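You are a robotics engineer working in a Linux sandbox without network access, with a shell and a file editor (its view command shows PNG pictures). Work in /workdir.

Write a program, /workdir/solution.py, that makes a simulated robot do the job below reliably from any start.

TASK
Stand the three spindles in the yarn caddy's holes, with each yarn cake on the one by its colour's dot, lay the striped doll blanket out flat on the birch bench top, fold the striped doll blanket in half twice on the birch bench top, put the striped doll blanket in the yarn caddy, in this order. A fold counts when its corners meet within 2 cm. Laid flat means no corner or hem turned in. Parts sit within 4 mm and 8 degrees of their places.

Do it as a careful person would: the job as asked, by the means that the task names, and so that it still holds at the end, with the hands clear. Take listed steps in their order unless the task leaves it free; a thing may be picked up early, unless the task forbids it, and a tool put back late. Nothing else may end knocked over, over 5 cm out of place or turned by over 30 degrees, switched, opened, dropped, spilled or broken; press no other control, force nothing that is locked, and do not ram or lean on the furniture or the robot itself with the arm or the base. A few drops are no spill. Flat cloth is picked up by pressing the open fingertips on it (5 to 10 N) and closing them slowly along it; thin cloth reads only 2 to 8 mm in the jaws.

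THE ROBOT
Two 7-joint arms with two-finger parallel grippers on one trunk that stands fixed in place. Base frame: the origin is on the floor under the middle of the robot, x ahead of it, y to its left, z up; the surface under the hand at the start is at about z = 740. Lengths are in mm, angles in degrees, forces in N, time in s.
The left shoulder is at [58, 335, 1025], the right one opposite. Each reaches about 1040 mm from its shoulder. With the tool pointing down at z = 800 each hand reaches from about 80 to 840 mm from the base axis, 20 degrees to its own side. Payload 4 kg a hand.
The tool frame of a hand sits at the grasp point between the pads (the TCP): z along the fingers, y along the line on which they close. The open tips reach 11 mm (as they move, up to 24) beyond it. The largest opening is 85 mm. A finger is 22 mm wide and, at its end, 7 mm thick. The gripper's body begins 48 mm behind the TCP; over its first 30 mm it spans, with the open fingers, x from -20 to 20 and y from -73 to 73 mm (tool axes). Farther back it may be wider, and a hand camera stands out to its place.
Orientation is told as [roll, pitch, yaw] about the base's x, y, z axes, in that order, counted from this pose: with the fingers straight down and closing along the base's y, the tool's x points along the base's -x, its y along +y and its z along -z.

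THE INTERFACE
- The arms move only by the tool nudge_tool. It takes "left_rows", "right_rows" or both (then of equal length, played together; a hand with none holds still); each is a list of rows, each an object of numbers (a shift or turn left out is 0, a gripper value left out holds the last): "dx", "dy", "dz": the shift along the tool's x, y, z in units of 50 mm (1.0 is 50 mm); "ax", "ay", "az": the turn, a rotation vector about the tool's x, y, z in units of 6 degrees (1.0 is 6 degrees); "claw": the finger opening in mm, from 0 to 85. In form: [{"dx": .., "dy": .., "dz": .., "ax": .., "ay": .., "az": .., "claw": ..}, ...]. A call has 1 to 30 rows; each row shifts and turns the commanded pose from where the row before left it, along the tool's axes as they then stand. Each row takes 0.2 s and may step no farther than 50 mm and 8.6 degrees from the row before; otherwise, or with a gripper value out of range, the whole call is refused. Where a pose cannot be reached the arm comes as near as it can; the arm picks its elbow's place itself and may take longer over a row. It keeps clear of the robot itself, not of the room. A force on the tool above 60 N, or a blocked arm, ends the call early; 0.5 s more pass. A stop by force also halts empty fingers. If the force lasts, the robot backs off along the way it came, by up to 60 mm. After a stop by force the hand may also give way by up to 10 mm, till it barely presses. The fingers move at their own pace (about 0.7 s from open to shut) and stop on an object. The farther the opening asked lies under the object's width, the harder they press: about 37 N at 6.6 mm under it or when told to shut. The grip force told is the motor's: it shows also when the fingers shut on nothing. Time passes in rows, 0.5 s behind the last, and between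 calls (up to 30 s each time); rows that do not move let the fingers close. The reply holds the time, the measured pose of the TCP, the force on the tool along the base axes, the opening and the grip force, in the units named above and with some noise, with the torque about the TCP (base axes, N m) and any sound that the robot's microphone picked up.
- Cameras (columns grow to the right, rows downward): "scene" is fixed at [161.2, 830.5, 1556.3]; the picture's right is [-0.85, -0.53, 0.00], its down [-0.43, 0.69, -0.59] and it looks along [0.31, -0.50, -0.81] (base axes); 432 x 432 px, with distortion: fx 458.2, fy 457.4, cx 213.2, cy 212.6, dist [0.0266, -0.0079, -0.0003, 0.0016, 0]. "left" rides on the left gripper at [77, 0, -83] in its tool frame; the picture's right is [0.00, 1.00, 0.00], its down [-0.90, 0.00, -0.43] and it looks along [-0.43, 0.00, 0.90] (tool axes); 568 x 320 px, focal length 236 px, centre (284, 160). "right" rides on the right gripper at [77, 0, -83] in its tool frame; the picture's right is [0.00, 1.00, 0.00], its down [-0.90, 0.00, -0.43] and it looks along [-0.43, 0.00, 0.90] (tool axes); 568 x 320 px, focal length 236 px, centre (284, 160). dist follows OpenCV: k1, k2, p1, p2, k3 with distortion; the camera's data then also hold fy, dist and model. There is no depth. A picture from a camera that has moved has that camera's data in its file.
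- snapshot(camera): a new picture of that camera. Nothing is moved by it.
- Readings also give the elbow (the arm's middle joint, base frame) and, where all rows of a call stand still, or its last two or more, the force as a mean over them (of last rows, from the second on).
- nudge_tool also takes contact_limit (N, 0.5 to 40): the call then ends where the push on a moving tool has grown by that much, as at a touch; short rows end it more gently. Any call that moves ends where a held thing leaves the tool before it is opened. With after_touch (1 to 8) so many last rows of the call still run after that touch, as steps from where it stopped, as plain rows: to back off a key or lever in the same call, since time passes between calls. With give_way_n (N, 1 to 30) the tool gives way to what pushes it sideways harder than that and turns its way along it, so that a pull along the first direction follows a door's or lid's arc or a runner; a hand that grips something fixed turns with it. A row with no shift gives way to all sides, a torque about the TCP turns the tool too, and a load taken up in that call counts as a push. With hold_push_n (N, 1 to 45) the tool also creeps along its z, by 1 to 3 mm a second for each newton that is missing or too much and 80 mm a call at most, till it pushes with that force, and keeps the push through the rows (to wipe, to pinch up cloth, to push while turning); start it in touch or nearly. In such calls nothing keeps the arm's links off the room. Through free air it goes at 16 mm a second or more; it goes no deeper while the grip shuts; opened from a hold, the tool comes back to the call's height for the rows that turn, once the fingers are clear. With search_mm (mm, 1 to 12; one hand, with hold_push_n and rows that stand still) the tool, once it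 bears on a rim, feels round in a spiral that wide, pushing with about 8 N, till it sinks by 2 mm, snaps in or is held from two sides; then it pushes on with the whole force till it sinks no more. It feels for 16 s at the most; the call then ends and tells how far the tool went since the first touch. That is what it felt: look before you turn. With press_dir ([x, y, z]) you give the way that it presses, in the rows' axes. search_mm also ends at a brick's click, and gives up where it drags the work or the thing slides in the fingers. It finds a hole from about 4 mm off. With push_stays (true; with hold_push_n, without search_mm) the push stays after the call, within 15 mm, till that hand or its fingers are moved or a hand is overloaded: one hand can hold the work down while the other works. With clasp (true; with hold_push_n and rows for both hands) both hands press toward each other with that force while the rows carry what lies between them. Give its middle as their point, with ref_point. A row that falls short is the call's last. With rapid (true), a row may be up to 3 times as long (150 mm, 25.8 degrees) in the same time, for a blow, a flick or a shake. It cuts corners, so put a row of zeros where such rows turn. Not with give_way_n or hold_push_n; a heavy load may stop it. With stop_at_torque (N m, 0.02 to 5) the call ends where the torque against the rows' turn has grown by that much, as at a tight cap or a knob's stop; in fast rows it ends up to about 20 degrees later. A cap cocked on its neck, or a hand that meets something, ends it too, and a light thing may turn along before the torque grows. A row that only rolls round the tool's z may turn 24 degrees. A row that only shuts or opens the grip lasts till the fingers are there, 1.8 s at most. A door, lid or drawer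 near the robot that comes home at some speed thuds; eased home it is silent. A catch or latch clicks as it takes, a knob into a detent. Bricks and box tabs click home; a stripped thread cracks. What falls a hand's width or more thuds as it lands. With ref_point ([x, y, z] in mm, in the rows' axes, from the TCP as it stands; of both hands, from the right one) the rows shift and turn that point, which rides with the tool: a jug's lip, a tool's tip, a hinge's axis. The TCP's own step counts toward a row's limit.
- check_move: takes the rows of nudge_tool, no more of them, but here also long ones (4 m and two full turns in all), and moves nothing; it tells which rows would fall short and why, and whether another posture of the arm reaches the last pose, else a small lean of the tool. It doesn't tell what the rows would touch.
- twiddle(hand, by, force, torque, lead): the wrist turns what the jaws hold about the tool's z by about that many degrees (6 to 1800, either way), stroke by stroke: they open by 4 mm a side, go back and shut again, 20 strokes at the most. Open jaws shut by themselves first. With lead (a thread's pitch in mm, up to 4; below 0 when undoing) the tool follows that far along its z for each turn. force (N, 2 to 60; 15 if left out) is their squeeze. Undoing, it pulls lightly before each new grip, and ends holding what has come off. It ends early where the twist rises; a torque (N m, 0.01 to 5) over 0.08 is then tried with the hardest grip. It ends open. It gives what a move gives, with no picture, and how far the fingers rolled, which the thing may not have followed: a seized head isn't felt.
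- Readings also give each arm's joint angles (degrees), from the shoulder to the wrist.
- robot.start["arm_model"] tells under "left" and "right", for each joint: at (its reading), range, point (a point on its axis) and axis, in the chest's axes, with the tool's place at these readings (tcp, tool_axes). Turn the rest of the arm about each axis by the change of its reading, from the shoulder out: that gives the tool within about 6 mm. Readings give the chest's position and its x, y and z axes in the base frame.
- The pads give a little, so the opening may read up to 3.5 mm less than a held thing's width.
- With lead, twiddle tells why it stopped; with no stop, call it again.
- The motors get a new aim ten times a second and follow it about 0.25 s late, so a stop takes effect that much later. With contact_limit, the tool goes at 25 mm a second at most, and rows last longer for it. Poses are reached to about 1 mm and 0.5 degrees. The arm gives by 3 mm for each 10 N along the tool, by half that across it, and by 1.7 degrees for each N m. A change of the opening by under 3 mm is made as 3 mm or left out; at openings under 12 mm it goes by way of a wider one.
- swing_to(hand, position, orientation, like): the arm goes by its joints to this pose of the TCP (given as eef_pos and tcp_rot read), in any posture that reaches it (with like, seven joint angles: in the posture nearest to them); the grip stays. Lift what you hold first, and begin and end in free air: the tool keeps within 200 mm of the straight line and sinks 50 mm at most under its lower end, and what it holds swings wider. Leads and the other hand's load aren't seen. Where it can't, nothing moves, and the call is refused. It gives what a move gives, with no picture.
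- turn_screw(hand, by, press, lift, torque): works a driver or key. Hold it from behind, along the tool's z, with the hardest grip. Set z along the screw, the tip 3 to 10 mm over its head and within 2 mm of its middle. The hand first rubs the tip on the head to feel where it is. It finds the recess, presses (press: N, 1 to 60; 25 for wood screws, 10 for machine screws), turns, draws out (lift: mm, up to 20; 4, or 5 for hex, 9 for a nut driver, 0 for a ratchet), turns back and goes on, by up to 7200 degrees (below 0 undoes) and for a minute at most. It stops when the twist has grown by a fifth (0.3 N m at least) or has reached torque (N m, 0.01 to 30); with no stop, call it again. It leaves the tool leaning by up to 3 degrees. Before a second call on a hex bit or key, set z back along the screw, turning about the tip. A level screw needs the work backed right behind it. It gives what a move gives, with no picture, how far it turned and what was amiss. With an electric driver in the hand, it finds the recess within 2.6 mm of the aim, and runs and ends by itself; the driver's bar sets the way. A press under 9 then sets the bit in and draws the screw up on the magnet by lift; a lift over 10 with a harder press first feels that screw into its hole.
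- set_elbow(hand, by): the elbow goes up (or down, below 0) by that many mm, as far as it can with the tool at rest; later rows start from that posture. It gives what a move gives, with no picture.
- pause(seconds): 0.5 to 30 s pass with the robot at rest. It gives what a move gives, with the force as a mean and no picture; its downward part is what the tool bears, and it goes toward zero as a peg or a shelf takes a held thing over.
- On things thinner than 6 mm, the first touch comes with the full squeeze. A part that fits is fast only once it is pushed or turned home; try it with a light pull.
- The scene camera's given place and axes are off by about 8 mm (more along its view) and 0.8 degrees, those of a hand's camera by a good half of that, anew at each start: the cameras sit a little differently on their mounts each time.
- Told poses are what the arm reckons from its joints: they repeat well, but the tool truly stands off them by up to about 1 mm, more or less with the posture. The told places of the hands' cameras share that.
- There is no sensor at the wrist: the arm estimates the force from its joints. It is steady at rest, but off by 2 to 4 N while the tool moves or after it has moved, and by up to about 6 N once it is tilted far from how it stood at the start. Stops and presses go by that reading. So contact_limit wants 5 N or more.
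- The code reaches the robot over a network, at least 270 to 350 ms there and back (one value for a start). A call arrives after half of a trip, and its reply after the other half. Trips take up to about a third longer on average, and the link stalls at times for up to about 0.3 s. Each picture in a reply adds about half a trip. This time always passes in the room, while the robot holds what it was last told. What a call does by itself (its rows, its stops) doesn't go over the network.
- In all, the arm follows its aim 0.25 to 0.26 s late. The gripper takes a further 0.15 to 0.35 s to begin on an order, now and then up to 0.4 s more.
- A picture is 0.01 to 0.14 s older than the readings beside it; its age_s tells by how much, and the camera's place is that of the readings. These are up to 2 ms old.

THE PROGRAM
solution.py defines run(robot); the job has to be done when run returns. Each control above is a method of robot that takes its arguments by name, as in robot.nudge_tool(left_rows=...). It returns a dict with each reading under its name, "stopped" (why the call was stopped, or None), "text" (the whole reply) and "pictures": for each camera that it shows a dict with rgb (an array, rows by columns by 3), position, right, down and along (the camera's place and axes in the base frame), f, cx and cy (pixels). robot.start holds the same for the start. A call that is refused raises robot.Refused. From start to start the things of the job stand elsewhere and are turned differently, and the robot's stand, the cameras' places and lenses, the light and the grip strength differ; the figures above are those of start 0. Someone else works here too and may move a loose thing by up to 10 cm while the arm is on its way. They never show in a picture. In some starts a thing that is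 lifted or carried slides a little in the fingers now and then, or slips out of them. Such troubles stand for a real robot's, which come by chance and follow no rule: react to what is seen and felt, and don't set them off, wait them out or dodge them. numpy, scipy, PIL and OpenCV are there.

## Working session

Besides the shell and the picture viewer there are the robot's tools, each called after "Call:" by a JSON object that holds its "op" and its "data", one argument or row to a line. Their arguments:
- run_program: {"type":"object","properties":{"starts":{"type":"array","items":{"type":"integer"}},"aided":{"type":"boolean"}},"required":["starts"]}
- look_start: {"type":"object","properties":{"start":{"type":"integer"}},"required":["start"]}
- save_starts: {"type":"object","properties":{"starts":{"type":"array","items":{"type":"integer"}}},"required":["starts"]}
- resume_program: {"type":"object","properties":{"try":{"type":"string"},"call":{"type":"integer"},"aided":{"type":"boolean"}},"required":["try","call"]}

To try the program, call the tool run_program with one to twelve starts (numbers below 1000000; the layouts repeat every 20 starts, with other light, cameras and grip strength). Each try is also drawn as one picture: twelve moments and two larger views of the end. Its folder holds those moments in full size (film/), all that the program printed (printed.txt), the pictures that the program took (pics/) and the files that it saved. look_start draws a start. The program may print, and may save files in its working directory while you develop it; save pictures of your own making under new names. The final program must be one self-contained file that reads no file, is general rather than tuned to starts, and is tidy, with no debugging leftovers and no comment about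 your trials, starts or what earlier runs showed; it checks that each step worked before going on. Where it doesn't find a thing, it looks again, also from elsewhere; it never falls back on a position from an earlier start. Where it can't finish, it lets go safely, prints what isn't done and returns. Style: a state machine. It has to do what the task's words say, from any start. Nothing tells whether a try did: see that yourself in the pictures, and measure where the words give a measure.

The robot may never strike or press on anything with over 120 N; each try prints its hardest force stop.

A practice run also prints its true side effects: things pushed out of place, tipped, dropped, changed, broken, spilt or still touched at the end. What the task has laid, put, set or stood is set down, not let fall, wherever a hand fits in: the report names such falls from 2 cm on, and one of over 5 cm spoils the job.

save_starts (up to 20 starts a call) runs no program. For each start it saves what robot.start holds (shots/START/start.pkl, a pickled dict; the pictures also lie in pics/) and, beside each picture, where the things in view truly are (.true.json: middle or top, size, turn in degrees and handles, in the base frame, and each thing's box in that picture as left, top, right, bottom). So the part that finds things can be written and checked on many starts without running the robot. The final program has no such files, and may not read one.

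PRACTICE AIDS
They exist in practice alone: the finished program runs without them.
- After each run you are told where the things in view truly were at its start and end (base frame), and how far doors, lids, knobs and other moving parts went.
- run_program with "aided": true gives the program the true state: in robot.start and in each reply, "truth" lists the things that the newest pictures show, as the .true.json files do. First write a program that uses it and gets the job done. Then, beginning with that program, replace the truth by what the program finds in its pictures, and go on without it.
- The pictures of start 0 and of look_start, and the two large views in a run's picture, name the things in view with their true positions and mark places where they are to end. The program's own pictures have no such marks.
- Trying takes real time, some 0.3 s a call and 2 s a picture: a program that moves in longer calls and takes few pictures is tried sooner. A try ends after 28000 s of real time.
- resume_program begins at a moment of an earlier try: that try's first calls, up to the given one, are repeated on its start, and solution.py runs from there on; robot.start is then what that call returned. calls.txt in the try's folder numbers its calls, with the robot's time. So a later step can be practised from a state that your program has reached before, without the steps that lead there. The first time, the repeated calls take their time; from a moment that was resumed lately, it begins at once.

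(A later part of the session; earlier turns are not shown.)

```bash
cd /workdir; cat src/e_cloth.py; cat src/f_blanket.py
```

```text
# ---------------------------------------------------------------- the blanket in pictures

BLANKET_LENGTH, BLANKET_WIDTH, STRIPE = 337.0, 275.0, 37.5
CRUMPLED, FLAT, HALVED, QUARTERED = range(4)
# For each shape: the height of its rim, its least and greatest size across and along the stripes, its blue
# stripes, and how much of a corner may be rounded off.
SHAPES = {FLAT: (3.0, (328, 346), (267, 284), 2, 7.0),
          HALVED: (9.0, (158, 180), (268, 292), 1, 14.0),
          QUARTERED: (16.0, (158, 186), (128, 160), 1, 22.0)}


def grown(mask, cells):
    return cv2.distanceTransform((~mask).astype(np.uint8), cv2.DIST_L2, 5) <= cells


def blobs(mask, least):
    """The connected parts of a mask that have some least number of cells, largest first."""
    _, labels, stats, _ = cv2.connectedComponentsWithStats(mask.astype(np.uint8))
    sizes = stats[1:, cv2.CC_STAT_AREA]
    return [labels == index + 1 for index in np.argsort(-sizes) if sizes[index] >= least]


class Stripes:
    """The blanket as a view shows it on a level: its pink and blue stripes, and the cloth that they span.

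    Colours within the outline of some other thing, given as points on it, are left out.
    """

    def __init__(self, view, middle, level, other):
        self.view, self.middle, self.level, self.other = view, middle, level, other
        self.plan = plan = Plan(view, middle, level, 380)
        red, green, blue = np.moveaxis(cv2.GaussianBlur(plan.log, (0, 0), 1), -1, 0)
        allowed = plan.seen.astype(np.uint8)
        outline = view.on_level(view.pixels(other), level)[:, :2] - plan.points[0, 0]
        cv2.fillConvexPoly(allowed, cv2.convexHull(outline[:, ::-1].astype(np.int32)), 0)
        least = np.where(plan.rgb[..., 2] > 240, 0.2, 0.42)
        rosy = red - 2 * green + blue > least
        pink, blue = (sum(blobs(mask & (allowed > 0), 120), np.zeros_like(rosy))
                      for mask in (rosy & (red > blue - 0.15), ~rosy & (blue - red > least)))
        parts = blobs(~grown(~grown(pink | blue, 32), 30), 4000)
        self.cloth = next((part for part in parts if (part & pink).sum() > 800), np.zeros_like(pink))
        self.pink, self.blue = pink & self.cloth, blue & self.cloth
        self.found = bool(self.cloth.any())
        self.whole = self.found and bool(plan.seen[grown(self.cloth, 6)].all())
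        self.points = plan.points[self.pink | self.blue]

    def centre(self):
        return (self.points.min(0) + self.points.max(0)) / 2

    def covers(self, mask, points):
        return self.plan.read(mask.astype(np.uint8), points) > 0.5

    def has_moved(self, view):
        """Whether a newer view shows the stripes elsewhere, as far as both views see the same ground."""
        now = Stripes(view, self.middle, self.level, self.other)
        both = self.plan.seen & now.plan.seen
        old, new = ((stripes.pink | stripes.blue) & both for stripes in (self, now))
        strays = (old & ~grown(new, 14)).sum() + (new & ~grown(old, 14)).sum()
        log('   moved?', old.sum(), new.sum(), strays)  #DBG
        return strays > 400 + 0.3 * old.sum()

    def corners(self, shape, ground=BENCH):
        """The corners [end][side], if the blanket lies in this shape.  A folded one has its hems at end 0."""
        height, across_range, along_range, blue_stripes, rounding = SHAPES[shape]
        seen = Stripes(self.view, self.middle, ground + height, self.other)
        stripes = blobs(seen.blue, 1500)
        if not seen.whole or len(stripes) != blue_stripes:
            return None
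        along = np.linalg.eigh(np.cov(seen.plan.points[stripes[0]].T))[1][:, 1]
        axes = np.array([left_of(along), along])
        across = seen.points @ axes[0]
        if np.median(seen.plan.points[stripes[0]] @ axes[0]) < (across.min() + across.max()) / 2:
            axes[0] *= -1
        own = seen.points @ axes.T
        corners, cut = np.zeros((2, 2, 2)), []
        for end, side in itertools.product((0, 1), repeat=2):
            outward = own * [2 * end - 1, 2 * side - 1]
            near = outward[np.linalg.norm(outward - outward[outward.sum(1).argmax()], axis=1) < 42]
            corner = np.percentile(near, 99, axis=0)
            cut.append(np.linalg.norm(near - corner, axis=1).min())
            corners[end, side] = corner * [2 * end - 1, 2 * side - 1] @ axes
        acrosses = np.r_[np.linalg.norm(corners[0] - corners[1], axis=1), np.ptp(own[:, 0])]
        alongs = np.r_[np.linalg.norm(corners[:, 0] - corners[:, 1], axis=1), np.ptp(own[:, 1])]
        filled = min(stripe.sum() for stripe in stripes) / (STRIPE * alongs[-1])
        log('   shape', shape, 'across', acrosses, 'along', alongs, 'cut', np.array(cut), 'filled %.2f' % filled)  #DBG
        fits = all(low <= size <= high for sizes, (low, high) in ((acrosses, across_range), (alongs, along_range))
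                   for size in sizes)
        return corners if fits and max(cut) < rounding and filled > 0.8 else None

    def hems(self):
        """Stretches of pink hem with bare ground beside them, best first; the cloth lies to their left."""
        stretches = []
        for stripe in blobs(self.pink, 1200):
            cells = cv2.findContours(stripe.astype(np.uint8), cv2.RETR_EXTERNAL, cv2.CHAIN_APPROX_NONE)[0][0][:, 0]
            line = ndimage.gaussian_filter1d(self.plan.points[cells[:, 1], cells[:, 0]], 3, axis=0, mode='wrap')
            way = np.r_[0, np.cumsum(np.linalg.norm(np.diff(line, axis=0), axis=1))]
            line = np.stack([np.interp(np.arange(way[-1]), way, axis) for axis in line.T], 1)
            ahead, behind = (np.arctan2(*(sign * (np.roll(line, -sign * 14, 0) - line)).T[::-1]) for sign in (1, -1))
            bend = abs(wrap(np.degrees(ahead - behind)))
            sharp = (bend > 52) & (bend == ndimage.maximum_filter1d(bend, 21, mode='wrap'))
            inward = np.c_[-np.sin(ahead) - np.sin(behind), np.cos(ahead) + np.cos(behind)] / 2
            free = ndimage.median_filter(~self.covers(self.cloth, line - 14 * inward), 15, mode='wrap') & ~sharp
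            order = np.roll(np.arange(len(line)), -free.argmin())
            for run, in ndimage.find_objects(ndimage.label(free[order])[0]):
                picked = order[run]
                if len(picked) > 55 and self.covers(self.pink, (line + 23 * inward)[picked]).mean() > 0.5:
                    open_behind = self.covers(self.blue, (line + 2.5 * STRIPE * inward)[picked]).mean()
                    stretches.append((len(picked) * (1 + open_behind), line[picked]))
        return [line for _, line in sorted(stretches, key=lambda stretch: -stretch[0])]

    def clutter(self):
        """Points where something other than the blanket lies, told by its not having the bench's hue."""
        plan = Plan(self.view, self.middle, BENCH, 520, 4)
        hue = cv2.blur(plan.log[..., [0, 2]] - plan.log[..., [1]], (3, 3))
        plain = plan.seen & (plan.rgb.max(-1) < 245) & ~self.covers(grown(self.cloth, 50), plan.points)
        odd = plain & (np.linalg.norm(hue - np.median(hue[plain], 0), axis=-1) > 0.36)
        return plan.points[sum(blobs(odd, 120), np.zeros_like(odd))]
# ---------------------------------------------------------------- spreading, folding and stowing the blanket

FAR_HEM = 665.0            # both hands reach the whole blanket when its far hem lies here
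BLANKET_SEARCH = ((450, 80), (450, -150), (480, 300), (650, 100), (450, 550))
FOLD_SHIFT = 7.0           # the inner layer needs less cloth round the second crease, so it is laid aside by this
PACKET_THICKNESS, PACKET_LEAN = 11.0, 25.0
# Ways of the fingertips as (distance, height over the ground), the distance counted from where the edge is to end.
LAY_WAY = ((280, 235), (340, 345), (335, 305), (280, 215), (187, 115), (87, 37), (27, 21))
FIRST_FOLD_WAY = ((297, 56), (247, 116), (172, 141), (107, 121), (61, 71), (47, 41), (44, 24))
SECOND_FOLD_WAY = ((233, 46), (193, 86), (138, 106), (83, 91), (47, 56), (34, 26))


class Nip:
    """How a hand takes an edge of cloth: one fingertip pins it, a bite inside the edge, and the other sweeps it up.

    The side is 1 where the hand's camera is to the left of the outward direction, else -1.  On thick cloth the
    hand leans outward, so that the outer fingertip still reaches the ground.
    """

    def __init__(self, hand, edge, outward, side, bite=34.0, thickness=0.0, tilt=0.0, ground=BENCH):
        self.hand, self.edge, self.outward, self.side = hand, np.array(edge, float), unit(outward), side
        self.bite, self.thickness, self.tilt, self.ground = bite, thickness, tilt, ground
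        self.heading = bearing(outward) + 90 * side
        self.widest, self.press = (bite + 10, -1) if thickness else (bite + 8, 1)

    def pose(self, inward, height, opening=5.0):
        """The pose with the inner fingertip so far inside the edge, and the outer one so high over the ground."""
        lean = min(math.asin(min(1, self.thickness / (opening + 6.5))), math.radians(PACKET_LEAN))
        place = at(self.edge - inward * self.outward, self.ground + height + (opening + 6.5) * math.sin(lean))
        inner_tip = np.array([0, -self.side * opening / 2, tip_reach(opening)])
        return holding(inner_tip, place, self.heading, self.tilt, self.side * math.degrees(lean))

    def ready(self, height):
        return self.pose(self.bite, height, self.widest)

    def closing(self):
        return [np.r_[self.pose(self.bite, self.press, opening), opening if opening > 8 else 0]
                for opening in np.r_[np.arange(self.widest - 4, 11, -4), 6]]


class BlanketWork:
    """The states that spread the blanket, fold it twice and lay it in the caddy's tray."""

    def __init__(self, body, eyes, caddy_work):
        self.body, self.eyes, self.caddy_work = body, eyes, caddy_work
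        self.shape, self.stowed = CRUMPLED, False
        self.place = np.array(BLANKET_SEARCH[0], float)
        self.stripes = self.corners = None
        self.misses = 0
        self.way_down = {}

    def look(self, place, distance=440):
        self.body.park('right')
        target = at(place - [distance / 14, 0], BENCH)
        view = self.eyes.look_at('left', target, distance, -bearing(place - self.body.chain['left'].base))
        return Stripes(view, place, BENCH + 6, self.caddy_work.caddy.top_gear())

    def survey(self):
        """Find the blanket, see how it lies and choose what comes next."""
        for place in (self.place, *np.array(BLANKET_SEARCH, float)):
            stripes = self.look(place)
            if stripes.found:
                break
        else:
            raise Setback('the blanket does not show')
        if not stripes.whole or norm(stripes.centre() - place) > 70:
            stripes = self.look(stripes.centre())
        if not stripes.found:
            raise Setback('the blanket does not show')
        self.stripes, self.place = stripes, stripes.centre()
        log('survey', self.place, stripes.whole, [len(hem) for hem in stripes.hems()]); corners()  #DBG
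        for shape in range(min(self.shape + 1, QUARTERED), CRUMPLED, -1):
            self.corners = stripes.corners(shape)
            if self.corners is not None:
                log('SHAPE', shape, self.corners.reshape(4, 2).round().astype(int).tolist())  #DBG
                self.shape = shape
                return {FLAT: self.fold_once, HALVED: self.fold_twice, QUARTERED: self.stow}[shape]
        self.shape = CRUMPLED
        return self.spread

    # ---- holding cloth

    def in_reach(self, nip):
        return min(self.body.chain[nip.hand].ease(nip.ready(height)) for height in (0, 100)) > 4

    def pinch(self, nips):
        """Take edges of the cloth, after a last look whether it still lies as it did."""
        body, hands = self.body, [nip.hand for nip in nips]
        for nip in nips:
            body.travel(nip.hand, nip.ready(100), opening=nip.widest)
        if self.stripes.has_moved(self.eyes.look('left')):
            raise Setback('the blanket has been moved')
        body.go_both({nip.hand: [nip.ready(25)] for nip in nips})
        if body.move({nip.hand: [nip.ready(nip.press)] for nip in nips}, pace=5, contact_limit=22):
            for nip in nips:
                nip.ground += max(0, body.aim[nip.hand][2] - nip.ready(2)[2])
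        self.way_down = {hand: [body.aim[hand]] for hand in hands}
        body.go_both({nip.hand: nip.closing() for nip in nips})
        body.grip(0, *hands)
        corners('pinched')  #DBG
        if min(body.opening(hand) for hand in hands) < 2.2:
            raise Setback('the fingers have missed the cloth')

    def release(self, opening, aside):
        """Open the hands, shift them aside while they do, and lift them."""
        body, hands = self.body, list(self.way_down)
        self.way_down = {}
        body.move({hand: [np.r_[shifted(body.aim[hand], at(aside * share, 0)), opening * share]
                          for share in (0.25, 0.5, 0.75, 1, 1, 1)] for hand in hands})
        body.go_both({hand: [shifted(body.aim[hand], 80 * UP)] for hand in hands})

    def let_go(self):
        """Put down what the hands still hold."""
        if self.way_down:
            self.body.move(self.way_down, pace=25)
            self.release(50, np.zeros(2))

    # ---- spreading

    def lane(self):
        """How far to the left the flat blanket keeps best clear of the other things."""
        points = np.vstack([self.stripes.clutter(), self.caddy_work.caddy.solid()[:, :2]])
        beside = points[abs(points[:, 0] - FAR_HEM + BLANKET_LENGTH / 2) < BLANKET_LENGTH / 2 + 25, 1]
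        lanes = np.arange(-80, 181, 5.0)
        room = np.min(abs(beside - lanes[:, None]) - BLANKET_WIDTH / 2, axis=1, initial=45)
        log('   lane', lanes[np.argmax(room - 0.1 * abs(lanes - 60))], room.max())  #DBG
        return lanes[np.argmax(room - 0.1 * abs(lanes - 60))]

    def holds(self):
        """Ways to take the crumpled blanket, best first: the nips, and the length of hem between them."""
        floor_at = self.caddy_work.caddy.floor_at

        def nip_on(hem, index, hand, side, tilt=0.0):
            outward = -left_of(hem[index + 16] - hem[index - 16])
            return Nip(hand, hem[index], outward, side, tilt=tilt, ground=floor_at(hem[index]))

        hems = self.stripes.hems()
        for hem in (hem for hem in hems if len(hem) > 210):
            first, second = HANDS if hem[0, 1] > hem[-1, 1] else HANDS[::-1]
            for sides in ((-1, 1), (1, 1), (-1, -1)):
                nips = [nip_on(hem, 40, first, sides[0], -6), nip_on(hem, len(hem) - 41, second, sides[1], -6)]
                if norm(nips[0].edge - nips[1].edge) > (130 if sides == (-1, 1) else 185) and all(map(self.in_reach, nips)):
                    yield nips, len(hem) - 81
                    break
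        singles = [[nip_on(hem, index, hand, side) for hand in HANDS for side in (1, -1)]
                   for hem in hems for index in (24, len(hem) - 25)]
        for angle in (180, 90, 270, 0):
            edge = self.stripes.points[(self.stripes.points @ toward(angle)).argmax()] - 14 * toward(angle)
            singles.append([Nip(hand, edge, toward(angle), side, ground=floor_at(edge)) for hand in HANDS for side in (1, -1)])
        for choices in singles:
            nip = next(filter(self.in_reach, choices), None)
            if nip:
                yield [nip], 0

    def spread(self):
        """Lift the blanket by a hem till it hangs free, and draw it out over the bench."""
        body, lane = self.body, self.lane()
        holds = list(itertools.islice(self.holds(), self.misses + 1))
        if not holds:
            raise Setback('the blanket is out of reach')
        nips, span = holds[self.misses % len(holds)]
        log('   hold', [(nip.hand, nip.edge, round(nip.heading)) for nip in nips], span)  #DBG
        self.misses += 1
        self.pinch(nips)
        ways = {}
        for nip in nips:
            y = lane + (span / 2 if nip.hand == 'left' else -span / 2)
            heading = math.copysign(90, wrap(nip.heading))
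            ways[nip.hand] = [pose([FAR_HEM - back, y, BENCH + 24 + height * (1 if span else 1.2)], heading, nip.tilt)
                              for back, height in LAY_WAY]
        self.way_down = {hand: way[3:] for hand, way in ways.items()}
        body.go_both({hand: [at_height(body.aim[hand], 850), *way[:2]] for hand, way in ways.items()}, pace=25)
        corners('hang') if PX.snapshot(camera='scene') else 0  #DBG
        body.go_both({hand: way[2:] for hand, way in ways.items()}, pace=25)
        self.release(56, np.array([30.0, 0.0]))
        self.place, self.misses = np.array([FAR_HEM - BLANKET_LENGTH / 2, lane]), 0
        return self.survey

    # ---- folding

    def fold(self, nips, ends, way):
        """Carry edges over to where they are to end.  Returns False where that is out of reach."""
        ways = {nip.hand: [pose(at(end + back * unit(nip.edge - end), BENCH + 24 + height), nip.heading)
                           for back, height in way] for nip, end in zip(nips, ends)}
        if not all(self.in_reach(nip) and self.body.chain[nip.hand].ease(ways[nip.hand][-1]) > 4 for nip in nips):
            return False
        self.pinch(nips)
        self.way_down = {nip.hand: [ways[nip.hand][2], ways[nip.hand][0], nip.pose(27, 21)] for nip in nips}
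        self.body.go_both(ways, pace=25)
        self.release(60, np.zeros(2))
        return True

    def fold_once(self):
        """Lay the far hem on the near one."""
        near, far = (pair[np.argsort(-pair[:, 1])] for pair in self.corners[np.argsort(self.corners[..., 0].sum(1))])
        leftward = unit(far[0] - far[1])
        insets = np.array([-14 * leftward, 14 * leftward])
        nips = [Nip(hand, edge, -left_of(leftward), 1) for hand, edge in zip(HANDS, far + insets)]
        if leftward[1] < 0.8 or not self.fold(nips, near + insets - FOLD_SHIFT * leftward, FIRST_FOLD_WAY):
            return self.spread
        self.place = (3 * near + far).mean(0) / 4
        return self.survey

    def fold_twice(self):
        """Lay the left half on the right one."""
        right, left = np.argsort(self.corners[..., 1].sum(0))
        leftward, edge = unit(self.corners[1, left] - self.corners[1, right]), self.corners[:, left].mean(0)
        nip = Nip('left', edge - FOLD_SHIFT / 2 * leftward, leftward, -1)
        if not self.fold([nip], [edge - BLANKET_WIDTH * leftward], SECOND_FOLD_WAY):
            return self.spread
        self.place = edge - 0.75 * BLANKET_WIDTH * leftward
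        return self.survey

    def stow(self):
        return None
```

```bash
cd /workdir; cat src/b_view.py; cat src/c_parts.py
```

```text
# ---------------------------------------------------------------- pictures

def between_cells(image, cells):
    values = ndimage.map_coordinates(image, cells.reshape(-1, 2).T, order=1, output=np.float32)
    return values.reshape(cells.shape[:-1])


class View:
    """One picture of a hand's camera.  The mount is that camera's error: a shift and a turn in its own axes."""

    def __init__(self, picture, tool, opening, mount):
        self.rgb = picture['rgb'].astype(np.float32)
        self.log = np.log(cv2.GaussianBlur(self.rgb, (0, 0), 0.6) + 6)
        self.focus, self.middle = picture['f'], np.array([picture['cx'], picture['cy']])
        self.told_place = np.array(picture['position'], float)
        self.told_axes = np.array([picture['right'], picture['down'], picture['along']], float).T
        self.tool, self.opening = tool, opening
        self.correct(mount)
        self.clear = self.beside_fingers()

    def correct(self, mount):
        self.place = self.told_place + self.told_axes @ mount[:3]
        self.axes = self.told_axes @ Rotation.from_rotvec(mount[3:], degrees=True).as_matrix()

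    def pixels(self, points):
        local = (points - self.place) @ self.axes
        return self.middle + self.focus * local[..., :2] / np.maximum(local[..., 2:], 1.0)

    def rays(self, pixels):
        flat = (np.asarray(pixels, float) - self.middle) / self.focus
        return flat @ self.axes[:, :2].T + self.axes[:, 2]

    def on_level(self, pixels, z):
        rays = self.rays(pixels)
        return self.place + rays * (z - self.place[2]) / rays[..., 2:]

    def beside_fingers(self):
        """A mask of the pixels that the fingers do not hide."""
        clear = np.ones(self.rgb.shape[:2], np.uint8)
        inner, tip = self.opening / 2, tip_reach(self.opening)
        parts = ([(13, inner - 1, tip + 2), (13, inner + 11, tip + 2), (15, inner - 1, tip - 45),
                  (15, inner + 22, tip - 45)],
                 [(18, inner - 8, tip - 40), (18, inner + 34, tip - 40), (22, 0, -52), (22, 80, -60)])
        for side, part in itertools.product((1, -1), parts):
            corners = np.array([(front * x, side * y, z) for x, y, z in part for front in (1, -1)])
            outline = self.pixels(self.tool[:3] + corners @ axes_of(self.tool).T)
            cv2.fillConvexPoly(clear, cv2.convexHull(outline.astype(np.int32)), 0)
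        return clear

    def read(self, image, points):
        return between_cells(image, self.pixels(points)[..., ::-1])

    def sample(self, points):
        """The colours seen at a grid of points, and where they are in plain view."""
        where = self.pixels(points).astype(np.float32)
        colours = cv2.remap(self.rgb, where, None, cv2.INTER_LINEAR, borderMode=cv2.BORDER_REPLICATE)
        return colours, cv2.remap(self.clear, where, None, cv2.INTER_NEAREST) > 0


class Plan:
    """A level square of the room as a view shows it from straight above."""

    def __init__(self, view, middle, z, reach, scale=1.0, angle=0.0):
        self.scale, self.axes = scale, np.array([toward(angle), toward(angle + 90)])
        steps = np.arange(0, 2 * reach + scale / 2, scale) - reach
        self.points = np.asarray(middle[:2]) + np.stack(np.meshgrid(steps, steps, indexing='ij'), -1) @ self.axes
        self.rgb, self.seen = view.sample(np.dstack([self.points, np.full(self.points.shape[:2], z)]))
        self.log = np.log(self.rgb + 6)

    def read(self, image, points):
        return between_cells(image, (points - self.points[0, 0]) @ self.axes.T / self.scale)

    def ring_mean(self, image, inner, outer):
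        size = math.ceil(outer / self.scale)
        radius = np.hypot(*np.mgrid[-size:size + 1, -size:size + 1]) * self.scale
        kernel = ((radius >= inner) & (radius <= outer)).astype(np.float32)
        return cv2.filter2D(image, -1, kernel / kernel.sum(), borderType=cv2.BORDER_REPLICATE)

    def peaks(self, score, least, apart, most=12):
        """The places of the highest scores, best first."""
        highest = ndimage.maximum_filter(score, size=2 * round(apart / self.scale) + 1)
        cells = np.argwhere((score == highest) & (score > least))
        return [self.points[tuple(cell)] for cell in cells[np.argsort(-score[tuple(cells.T)])][:most]]


class Eyes:
    """Takes pictures with the hands' cameras and knows how those sit."""

    def __init__(self, body):
        self.body = body
        self.mount = {hand: np.zeros(6) for hand in HANDS}
        self.offset = np.zeros(3)

    def look(self, hand):
        picture = dict(self.body.robot.snapshot(camera=hand)['pictures'][hand])
        picture['position'] = np.array(picture['position']) - self.offset
        return View(picture, self.body.measured(hand), self.body.opening(hand), self.mount[hand])

    def viewpoints(self, hand, target, distance, twist=None):
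        """Poses in reach that show a target from above, those nearest to a twist of the wrist first."""
        chain = self.body.chain[hand]
        twist = chain.twist(self.body.aim[hand]) if twist is None else twist
        choices = sorted(itertools.product(range(-150, 151, 15), (25, 15, 5, -5, 35, 45)),
                         key=lambda choice: abs(choice[0] - twist) + 4 * abs(choice[1] - 25))
        for turn, tilt in choices:
            tool = looking(target, distance, bearing(target[:2] - chain.base) + turn, tilt)
            if abs(wrap(chain.twist(tool))) < 160 and chain.ease(tool) > 14:
                yield tool

    def look_at(self, hand, target, distance, twist=None):
        tool = next(self.viewpoints(hand, target, distance, twist), None)
        if tool is None:
            raise Setback('a place cannot be looked at')
        self.body.travel(hand, tool, opening=85)
        return self.look(hand)

    def align(self, views):
        """Take out the shift between the told places of camera and tool, from views at several headings."""
        rows = np.vstack([np.c_[axes_of(view.tool), np.eye(3)[:, :2]] for view in views])
        apart = np.concatenate([view.told_place - view.tool[:3] for view in views])
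        shift = at(np.linalg.lstsq(rows, apart, rcond=None)[0][3:], 0)
        self.offset += shift
        for view in views:
            view.told_place -= shift


def looking(target, distance, heading, tilt):
    """The pose that shows a target from a distance, a little above the picture's middle."""
    return holding(CAMERA_PLACE + distance * CAMERA_AXES @ unit([0, -0.12, 1]), target, heading, tilt)


# ---------------------------------------------------------------- the caddy

BLOCK_TOP, RIM_TOP, TRAY_FLOOR = 770.0, 772.0, 746.0
HOLE_PITCH, DOT_BEFORE_HOLE = 80.0, 37.5
CADDY_HALF_WIDTH, WALL, BLOCK_END, TRAY_START, TRAY_END = 128.0, 8.0, 47.0, -49.0, -275.0
COLOURS = ('blue', 'pink', 'cream')
# Round marks: their radius, and the mix of log red, green and blue in which they stand out from their ground.
SPOTS = {'hole': (4.3, (-0.4, -0.4, -0.2)),
         'blue': (8.7, (-0.9, 0.0, 0.9)), 'pink': (8.7, (1.0, -2.0, 1.0)), 'cream': (8.7, (-1.5, 0.0, 3.0)),
         'blue core': (9.0, (1.0, 0.0, -1.0)), 'pink core': (9.0, (-0.5, 1.5, -1.0)),
         'cream core': (6.8, (-0.3, -0.4, -0.3))}


class Caddy:
    """Its own frame has its origin at the middle hole, x along the holes and y away from the tray."""

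    def __init__(self, origin, angle, colours):
        self.origin, self.angle, self.colours = np.array(origin, float), angle, colours

    def point(self, x, y):
        return self.origin + x * toward(self.angle) + y * toward(self.angle + 90)

    def own(self, point):
        return (point[..., :2] - self.origin) @ np.array([toward(self.angle), toward(self.angle + 90)]).T

    def hole(self, index):
        return self.point((index - 1) * HOLE_PITCH, 0)

    def floor_at(self, point):
        x, y = self.own(point)
        if abs(x) > CADDY_HALF_WIDTH or not TRAY_END - WALL < y < BLOCK_END:
            return BENCH
        return BLOCK_TOP if y > TRAY_START else TRAY_FLOOR

    def solid(self):
        """Points on the top of the walls and of the block."""
        x, y = np.meshgrid(np.linspace(-CADDY_HALF_WIDTH, CADDY_HALF_WIDTH, 33), np.linspace(TRAY_END - WALL, BLOCK_END, 42))
        keep = (abs(x) > CADDY_HALF_WIDTH - WALL - 1) | (y < TRAY_END + 1) | (y > TRAY_START - 3)
        return np.c_[self.point(x[keep][:, None], y[keep][:, None]), np.full(keep.sum(), RIM_TOP)]

    def top_gear(self):
        """The corners of the room over the block that the dots and the cakes take up."""
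        return np.array([at(self.point(x, y), z) for x in (-115, 115) for y, z in
                         ((TRAY_START, BLOCK_TOP), (-32, BLOCK_TOP + 42), (35, BLOCK_TOP + 42), (35, BLOCK_TOP))])

    def marks(self):
        """The holes and dots: kind and place in the caddy's frame."""
        for index, colour in enumerate(self.colours):
            yield 'hole', ((index - 1) * HOLE_PITCH, 0.0)
            yield colour, ((index - 1) * HOLE_PITCH, -DOT_BEFORE_HOLE)


def mark_contrast(plan, kind):
    radius, tint = SPOTS[kind][0], plan.log @ np.float32(SPOTS[kind][1])
    return (plan.ring_mean(tint, 0, 0.75 * radius) - plan.ring_mean(tint, radius + 2.5, radius + 6)) * plan.seen


def find_caddy(view, middle, reach):
    """The caddy, by its row of three dots and the holes beside them; None where it does not show."""
    plan = Plan(view, middle, BLOCK_TOP, reach)
    contrast = {kind: mark_contrast(plan, kind) for kind in ('hole', *COLOURS)}
    near = {kind: ndimage.maximum_filter(score, size=7) for kind, score in contrast.items()}
    best, found = 0.0, None
    for blue, pink in itertools.product(*(plan.peaks(contrast[kind], 0.2, 10, 25) for kind in ('blue', 'pink'))):
        for colours in itertools.permutations(COLOURS):
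            step = (blue - pink) / (colours.index('blue') - colours.index('pink'))
            size = norm(step) / HOLE_PITCH
            if abs(size - 1) > 0.12:
                continue
            dots = [pink + (index - colours.index('pink')) * step for index in range(3)]
            holes = [dot + size * DOT_BEFORE_HOLE * left_of(unit(step)) for dot in dots]
            scores = [plan.read(near[kind], dot) for kind, dot in zip(colours, dots)]
            scores += [plan.read(near['hole'], hole) for hole in holes]
            total = np.clip(scores, 0, 0.5).sum() * 2
            if total > max(best, 3.9):
                best, found = total, Caddy(holes[1], bearing(step), colours)
    return found


def spot_middle(plan, kind, play):
    """The middle of a round mark within some play of the plan's middle, or None."""
    radius, middle = SPOTS[kind][0], plan.points.mean((0, 1))
    contrast = mark_contrast(plan, kind) * (np.linalg.norm(plan.points - middle, axis=-1) <= play)
    if contrast.max() < 0.25:
        return None
    spot = plan.points[np.unravel_index(contrast.argmax(), contrast.shape)]
    shade = plan.rgb.mean(-1) if kind in ('hole', 'cream core') else plan.log @ np.float32(SPOTS[kind][1])
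    for _ in range(3):
        away = np.linalg.norm(plan.points - spot, axis=-1)
        inside, around = away < radius + 2.5, (away > radius + 2) & (away < radius + 5)
        if not plan.seen[inside].all():
            return None
        ground, mark = np.median(shade[around]), np.median(shade[away < 0.7 * radius])
        weight = np.clip(((shade - ground) / (mark - ground + 1e-6) - 0.3) / 0.4, 0, 1) * inside
        if not 0.65 < weight.sum() * plan.scale ** 2 / (math.pi * radius ** 2) < 1.4:
            return None
        spot = np.tensordot(weight, plan.points, 2) / weight.sum()
    return spot


def read_marks(view, caddy, play=5.0):
    """For each mark that shows: its place in the caddy's frame and its pixel."""
    found = []
    for kind, own in caddy.marks():
        spot = spot_middle(Plan(view, caddy.point(*own), BLOCK_TOP, play + 16, 0.5), kind, play)
        if spot is not None:
            found.append((own, view.pixels(at(spot, BLOCK_TOP))))
    return found


def fit_caddy(caddy, sightings, mount=None):
    """Fit the caddy to marks read in views and, where a first guess of it is given, the camera's mount too.

    Returns the caddy, the mount and the mean miss.
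    """
    def misses(guess):
        fitted, rows = Caddy(guess[:2], guess[2], caddy.colours), []
        for view, marks in sightings:
            if mount is not None:
                view.correct(guess[3:])
            rows += [view.on_level(pixel, BLOCK_TOP)[:2] - fitted.point(*own) for own, pixel in marks]
        return np.concatenate(rows)

    doubt = np.array([6, 6, 12, 0.6, 0.6, 0.6])
    first = np.r_[caddy.origin, caddy.angle, [] if mount is None else mount]
    best = least_squares(lambda guess: np.r_[misses(guess) / 0.5, guess[3:] / doubt[:len(guess) - 3]], first,
                         loss='soft_l1', f_scale=2.0).x
    return Caddy(best[:2], best[2], caddy.colours), best[3:], float(np.sqrt(np.mean(misses(best) ** 2)))


# ---------------------------------------------------------------- spindles and cakes in pictures

SPINDLE_LENGTH, SPINDLE_RADIUS, TENON_LENGTH, TENON_RADIUS = 85.0, 5.5, 18.0, 4.0
SPINDLE_TINT = np.float32([0, -3, 2])
SPINDLE_TOP = BLOCK_TOP + SPINDLE_LENGTH - TENON_LENGTH
CAKE_RADIUS, CAKE_HEIGHT = 27.0, 40.0


def dark_band(profile, widths, play):
    """The dark band near the middle of a profile (0.5 mm a sample) with the sharpest edges: offset and weaker edge."""
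    places = (np.arange(len(profile)) - (len(profile) - 1) / 2) * 0.5
    profile = ndimage.grey_opening(profile, 13)
    offset, width = np.meshgrid(np.arange(-play, play + 0.05, 0.1), widths)
    rises = [np.interp(offset + side * (width / 2 + 1.2), places, profile)
             - np.interp(offset + side * (width / 2 - 1.2), places, profile) for side in (1, -1)]
    best = np.unravel_index((rises[0] + rises[1]).argmax(), offset.shape)
    return offset[best], min(rises[0][best], rises[1][best])


def fit_spindle(view, middle, angle):
    """Refine a lying spindle: its middle and the bearing of its tenon, or None where it is none."""
    shaft, tenon = 2 * SPINDLE_RADIUS + np.arange(0.25, 2.3, 0.25), 2 * TENON_RADIUS + np.arange(0, 1.3, 0.25)
    stations = np.array([-18, -6, 6, 18])
    for play in (5, 2, 1):
        plan = Plan(view, middle, middle[2], 64, 0.5, angle)
        along, across = np.moveaxis((plan.points - middle[:2]) @ plan.axes.T, -1, 0)
        light = np.sqrt(plan.rgb[..., 1] / np.median(plan.rgb[..., 1][(abs(across) < 14) & (abs(along) < 40)]))

        def section(station):
            return light[abs(along[:, 0] - station) < 5].mean(0)

        offsets, edges = np.array([dark_band(section(station), shaft, play) for station in stations]).T
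        slide, end_edge = dark_band(light[:, abs(across[0]) < 2.5].mean(1), SPINDLE_LENGTH + np.arange(-1, 10, 0.5),
                                    3 * play)
        slope, offset = np.polyfit(stations, offsets, 1)
        middle, angle = middle + at([slide, offset] @ plan.axes, 0), angle + math.degrees(slope)
    ahead, behind = (dark_band(section(end), tenon, 0.8)[1] - dark_band(section(end), shaft, 0.8)[1] for end in (32, -32))
    body, beside = (abs(along) < 38) & (abs(across) < 3), (abs(along) < 38) & (abs(abs(across) - 12) < 3)
    red, green, blue = np.median(plan.log[body], 0) - np.percentile(plan.log[beside], 70, axis=0)
    log('   spindle?', middle, round(angle, 1), round(plan.seen[body].mean(), 2), (np.r_[edges, end_edge, ahead, behind, red, green, blue] * 100).astype(int))  #DBG
    if (plan.seen[body].all() and min(end_edge, edges.min()) > 0.06 and abs(ahead - behind) > 0.04
            and green < -0.2 and blue > green and abs(red - green) < 0.3):
        return middle, angle + (180 if behind > ahead else 0)
    return None


def lying_spindles(view, middle, reach, floor_at):
    """Spindles that lie around a point: middle and bearing of the tenon.  floor_at tells the height under a point."""
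    level, hits = TRAY_FLOOR + SPINDLE_RADIUS, []
    for angle in range(0, 180, 10):
        plan = Plan(view, middle, level, reach, 1.5, angle)
        tint = cv2.blur(plan.log @ SPINDLE_TINT, (3, 15))
        ridge = (tint - np.maximum(np.roll(tint, 7, 1), np.roll(tint, -7, 1))) * plan.seen
        stretch = np.minimum(ridge, np.minimum(np.roll(ridge, 16, 0), np.roll(ridge, -16, 0)))
        beyond = np.maximum(np.maximum(np.roll(ridge, 38, 0), np.roll(ridge, -38, 0)), 0)
        score = cv2.blur(stretch - 0.5 * beyond, (1, 9))
        hits += [(float(plan.read(score, place)), place, angle) for place in plan.peaks(score, 0.2, 9, 5)]
    found, tried = [], []
    for _, place, angle in sorted(hits, key=lambda hit: -hit[0]):
        if len(tried) < 10 and all(gap_to_segment(place, *ends) > 7 for ends in tried):
            tried.append((place - 40 * toward(angle), place + 40 * toward(angle)))
            fit = fit_spindle(view, view.on_level(view.pixels(at(place, level)), floor_at(place) + SPINDLE_RADIUS), angle)
            if fit and all(norm(fit[0] - other) > 8 for other, _ in found):
                found.append(fit)
    return found


def yarn_mask(view, colours, kind):
    """Where colours, given as logs, are those of one yarn."""
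    red, green, blue = np.moveaxis(colours, -1, 0)
    if kind == 'blue':
        return blue - red > 0.3
    if kind == 'pink':
        return (red - green > 0.25) & (blue > green + 0.03)
    wood = np.percentile((view.log[..., 0] - view.log[..., 2])[view.clear > 0], 65)
    return (red - blue < wood - 0.13) & (abs(red - green) < 0.25) & (blue - red < 0.15)


def cake_core(view, colour, top, play):
    """The middle of an upright cake's top, looked for near a place; None where it is not there."""
    plan = Plan(view, top, top[2], play + 22, 0.5)
    spot = spot_middle(plan, f'{colour} core', play)
    if spot is None:
        return None
    ring = (abs(np.linalg.norm(plan.points - spot, axis=-1) - 16) < 4) & plan.seen
    share = yarn_mask(view, plan.log[ring], colour).mean()
    log('   cake?', colour, spot, round(share, 2))  #DBG
    return at(spot, top[2]) if share > 0.85 else None


def upright_cake(view, colour, middle, reach, floor_at):
    """The middle of the top of a cake that stands around a point, or None."""
    level = TRAY_FLOOR + CAKE_HEIGHT
    plan = Plan(view, middle, level, reach)
    yarn = plan.ring_mean(yarn_mask(view, plan.log, colour).astype(np.float32), 12, 20)
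    for place in plan.peaks(mark_contrast(plan, f'{colour} core') * (yarn > 0.6), 0.25, 12, 4):
        top = cake_core(view, colour, view.on_level(view.pixels(at(place, level)), floor_at(place) + CAKE_HEIGHT), 3)
        if top is not None:
            return top
    return None


def spindle_stands(view, hole):
    """Whether a dark upright shaft shows over a hole."""
    side = at(left_of(unit(hole - view.place[:2])), 0)
    shaft = np.array([at(hole, z) for z in np.arange(BLOCK_TOP + 8, SPINDLE_TOP - 8, 4)])
    green = view.log[..., 1]
    inside = np.min([view.read(green, shaft + offset * side) for offset in (-3.5, 3.5)], axis=0)
    outside = np.max([view.read(green, shaft + offset * side) for offset in (-9, 9)], axis=0)
    log('   stands?', np.round(outside - inside, 1))  #DBG
    return np.mean(outside - inside > 0.2) > 0.7


def cake_sits(view, hole, colour):
    """Whether a cake of this colour shows round the spindle in a hole."""
    plan = Plan(view, hole, BLOCK_TOP + CAKE_HEIGHT, 24)
    ring = (abs(np.linalg.norm(plan.points - hole, axis=-1) - 17) < 4) & plan.seen
    log('   sits?', colour, ring.sum(), yarn_mask(view, plan.log[ring], colour).mean())  #DBG
    return ring.sum() > 300 and yarn_mask(view, plan.log[ring], colour).mean() > 0.7


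def column(middle, radius, low, high):
    """Points on an upright cylinder."""
    count = max(4, round(radius * 0.8))
    return np.array([at(middle[:2] + radius * toward(360 * step / count), z)
                     for step in range(count) for z in np.arange(high, low, -8.0)])


def rod(middle, angle):
    """Points on a lying spindle."""
    return np.array([middle + at(along * toward(angle) + across * toward(angle + 90), 2)
                     for along in np.linspace(-42, 42, 12) for across in (-5, 5)])
```

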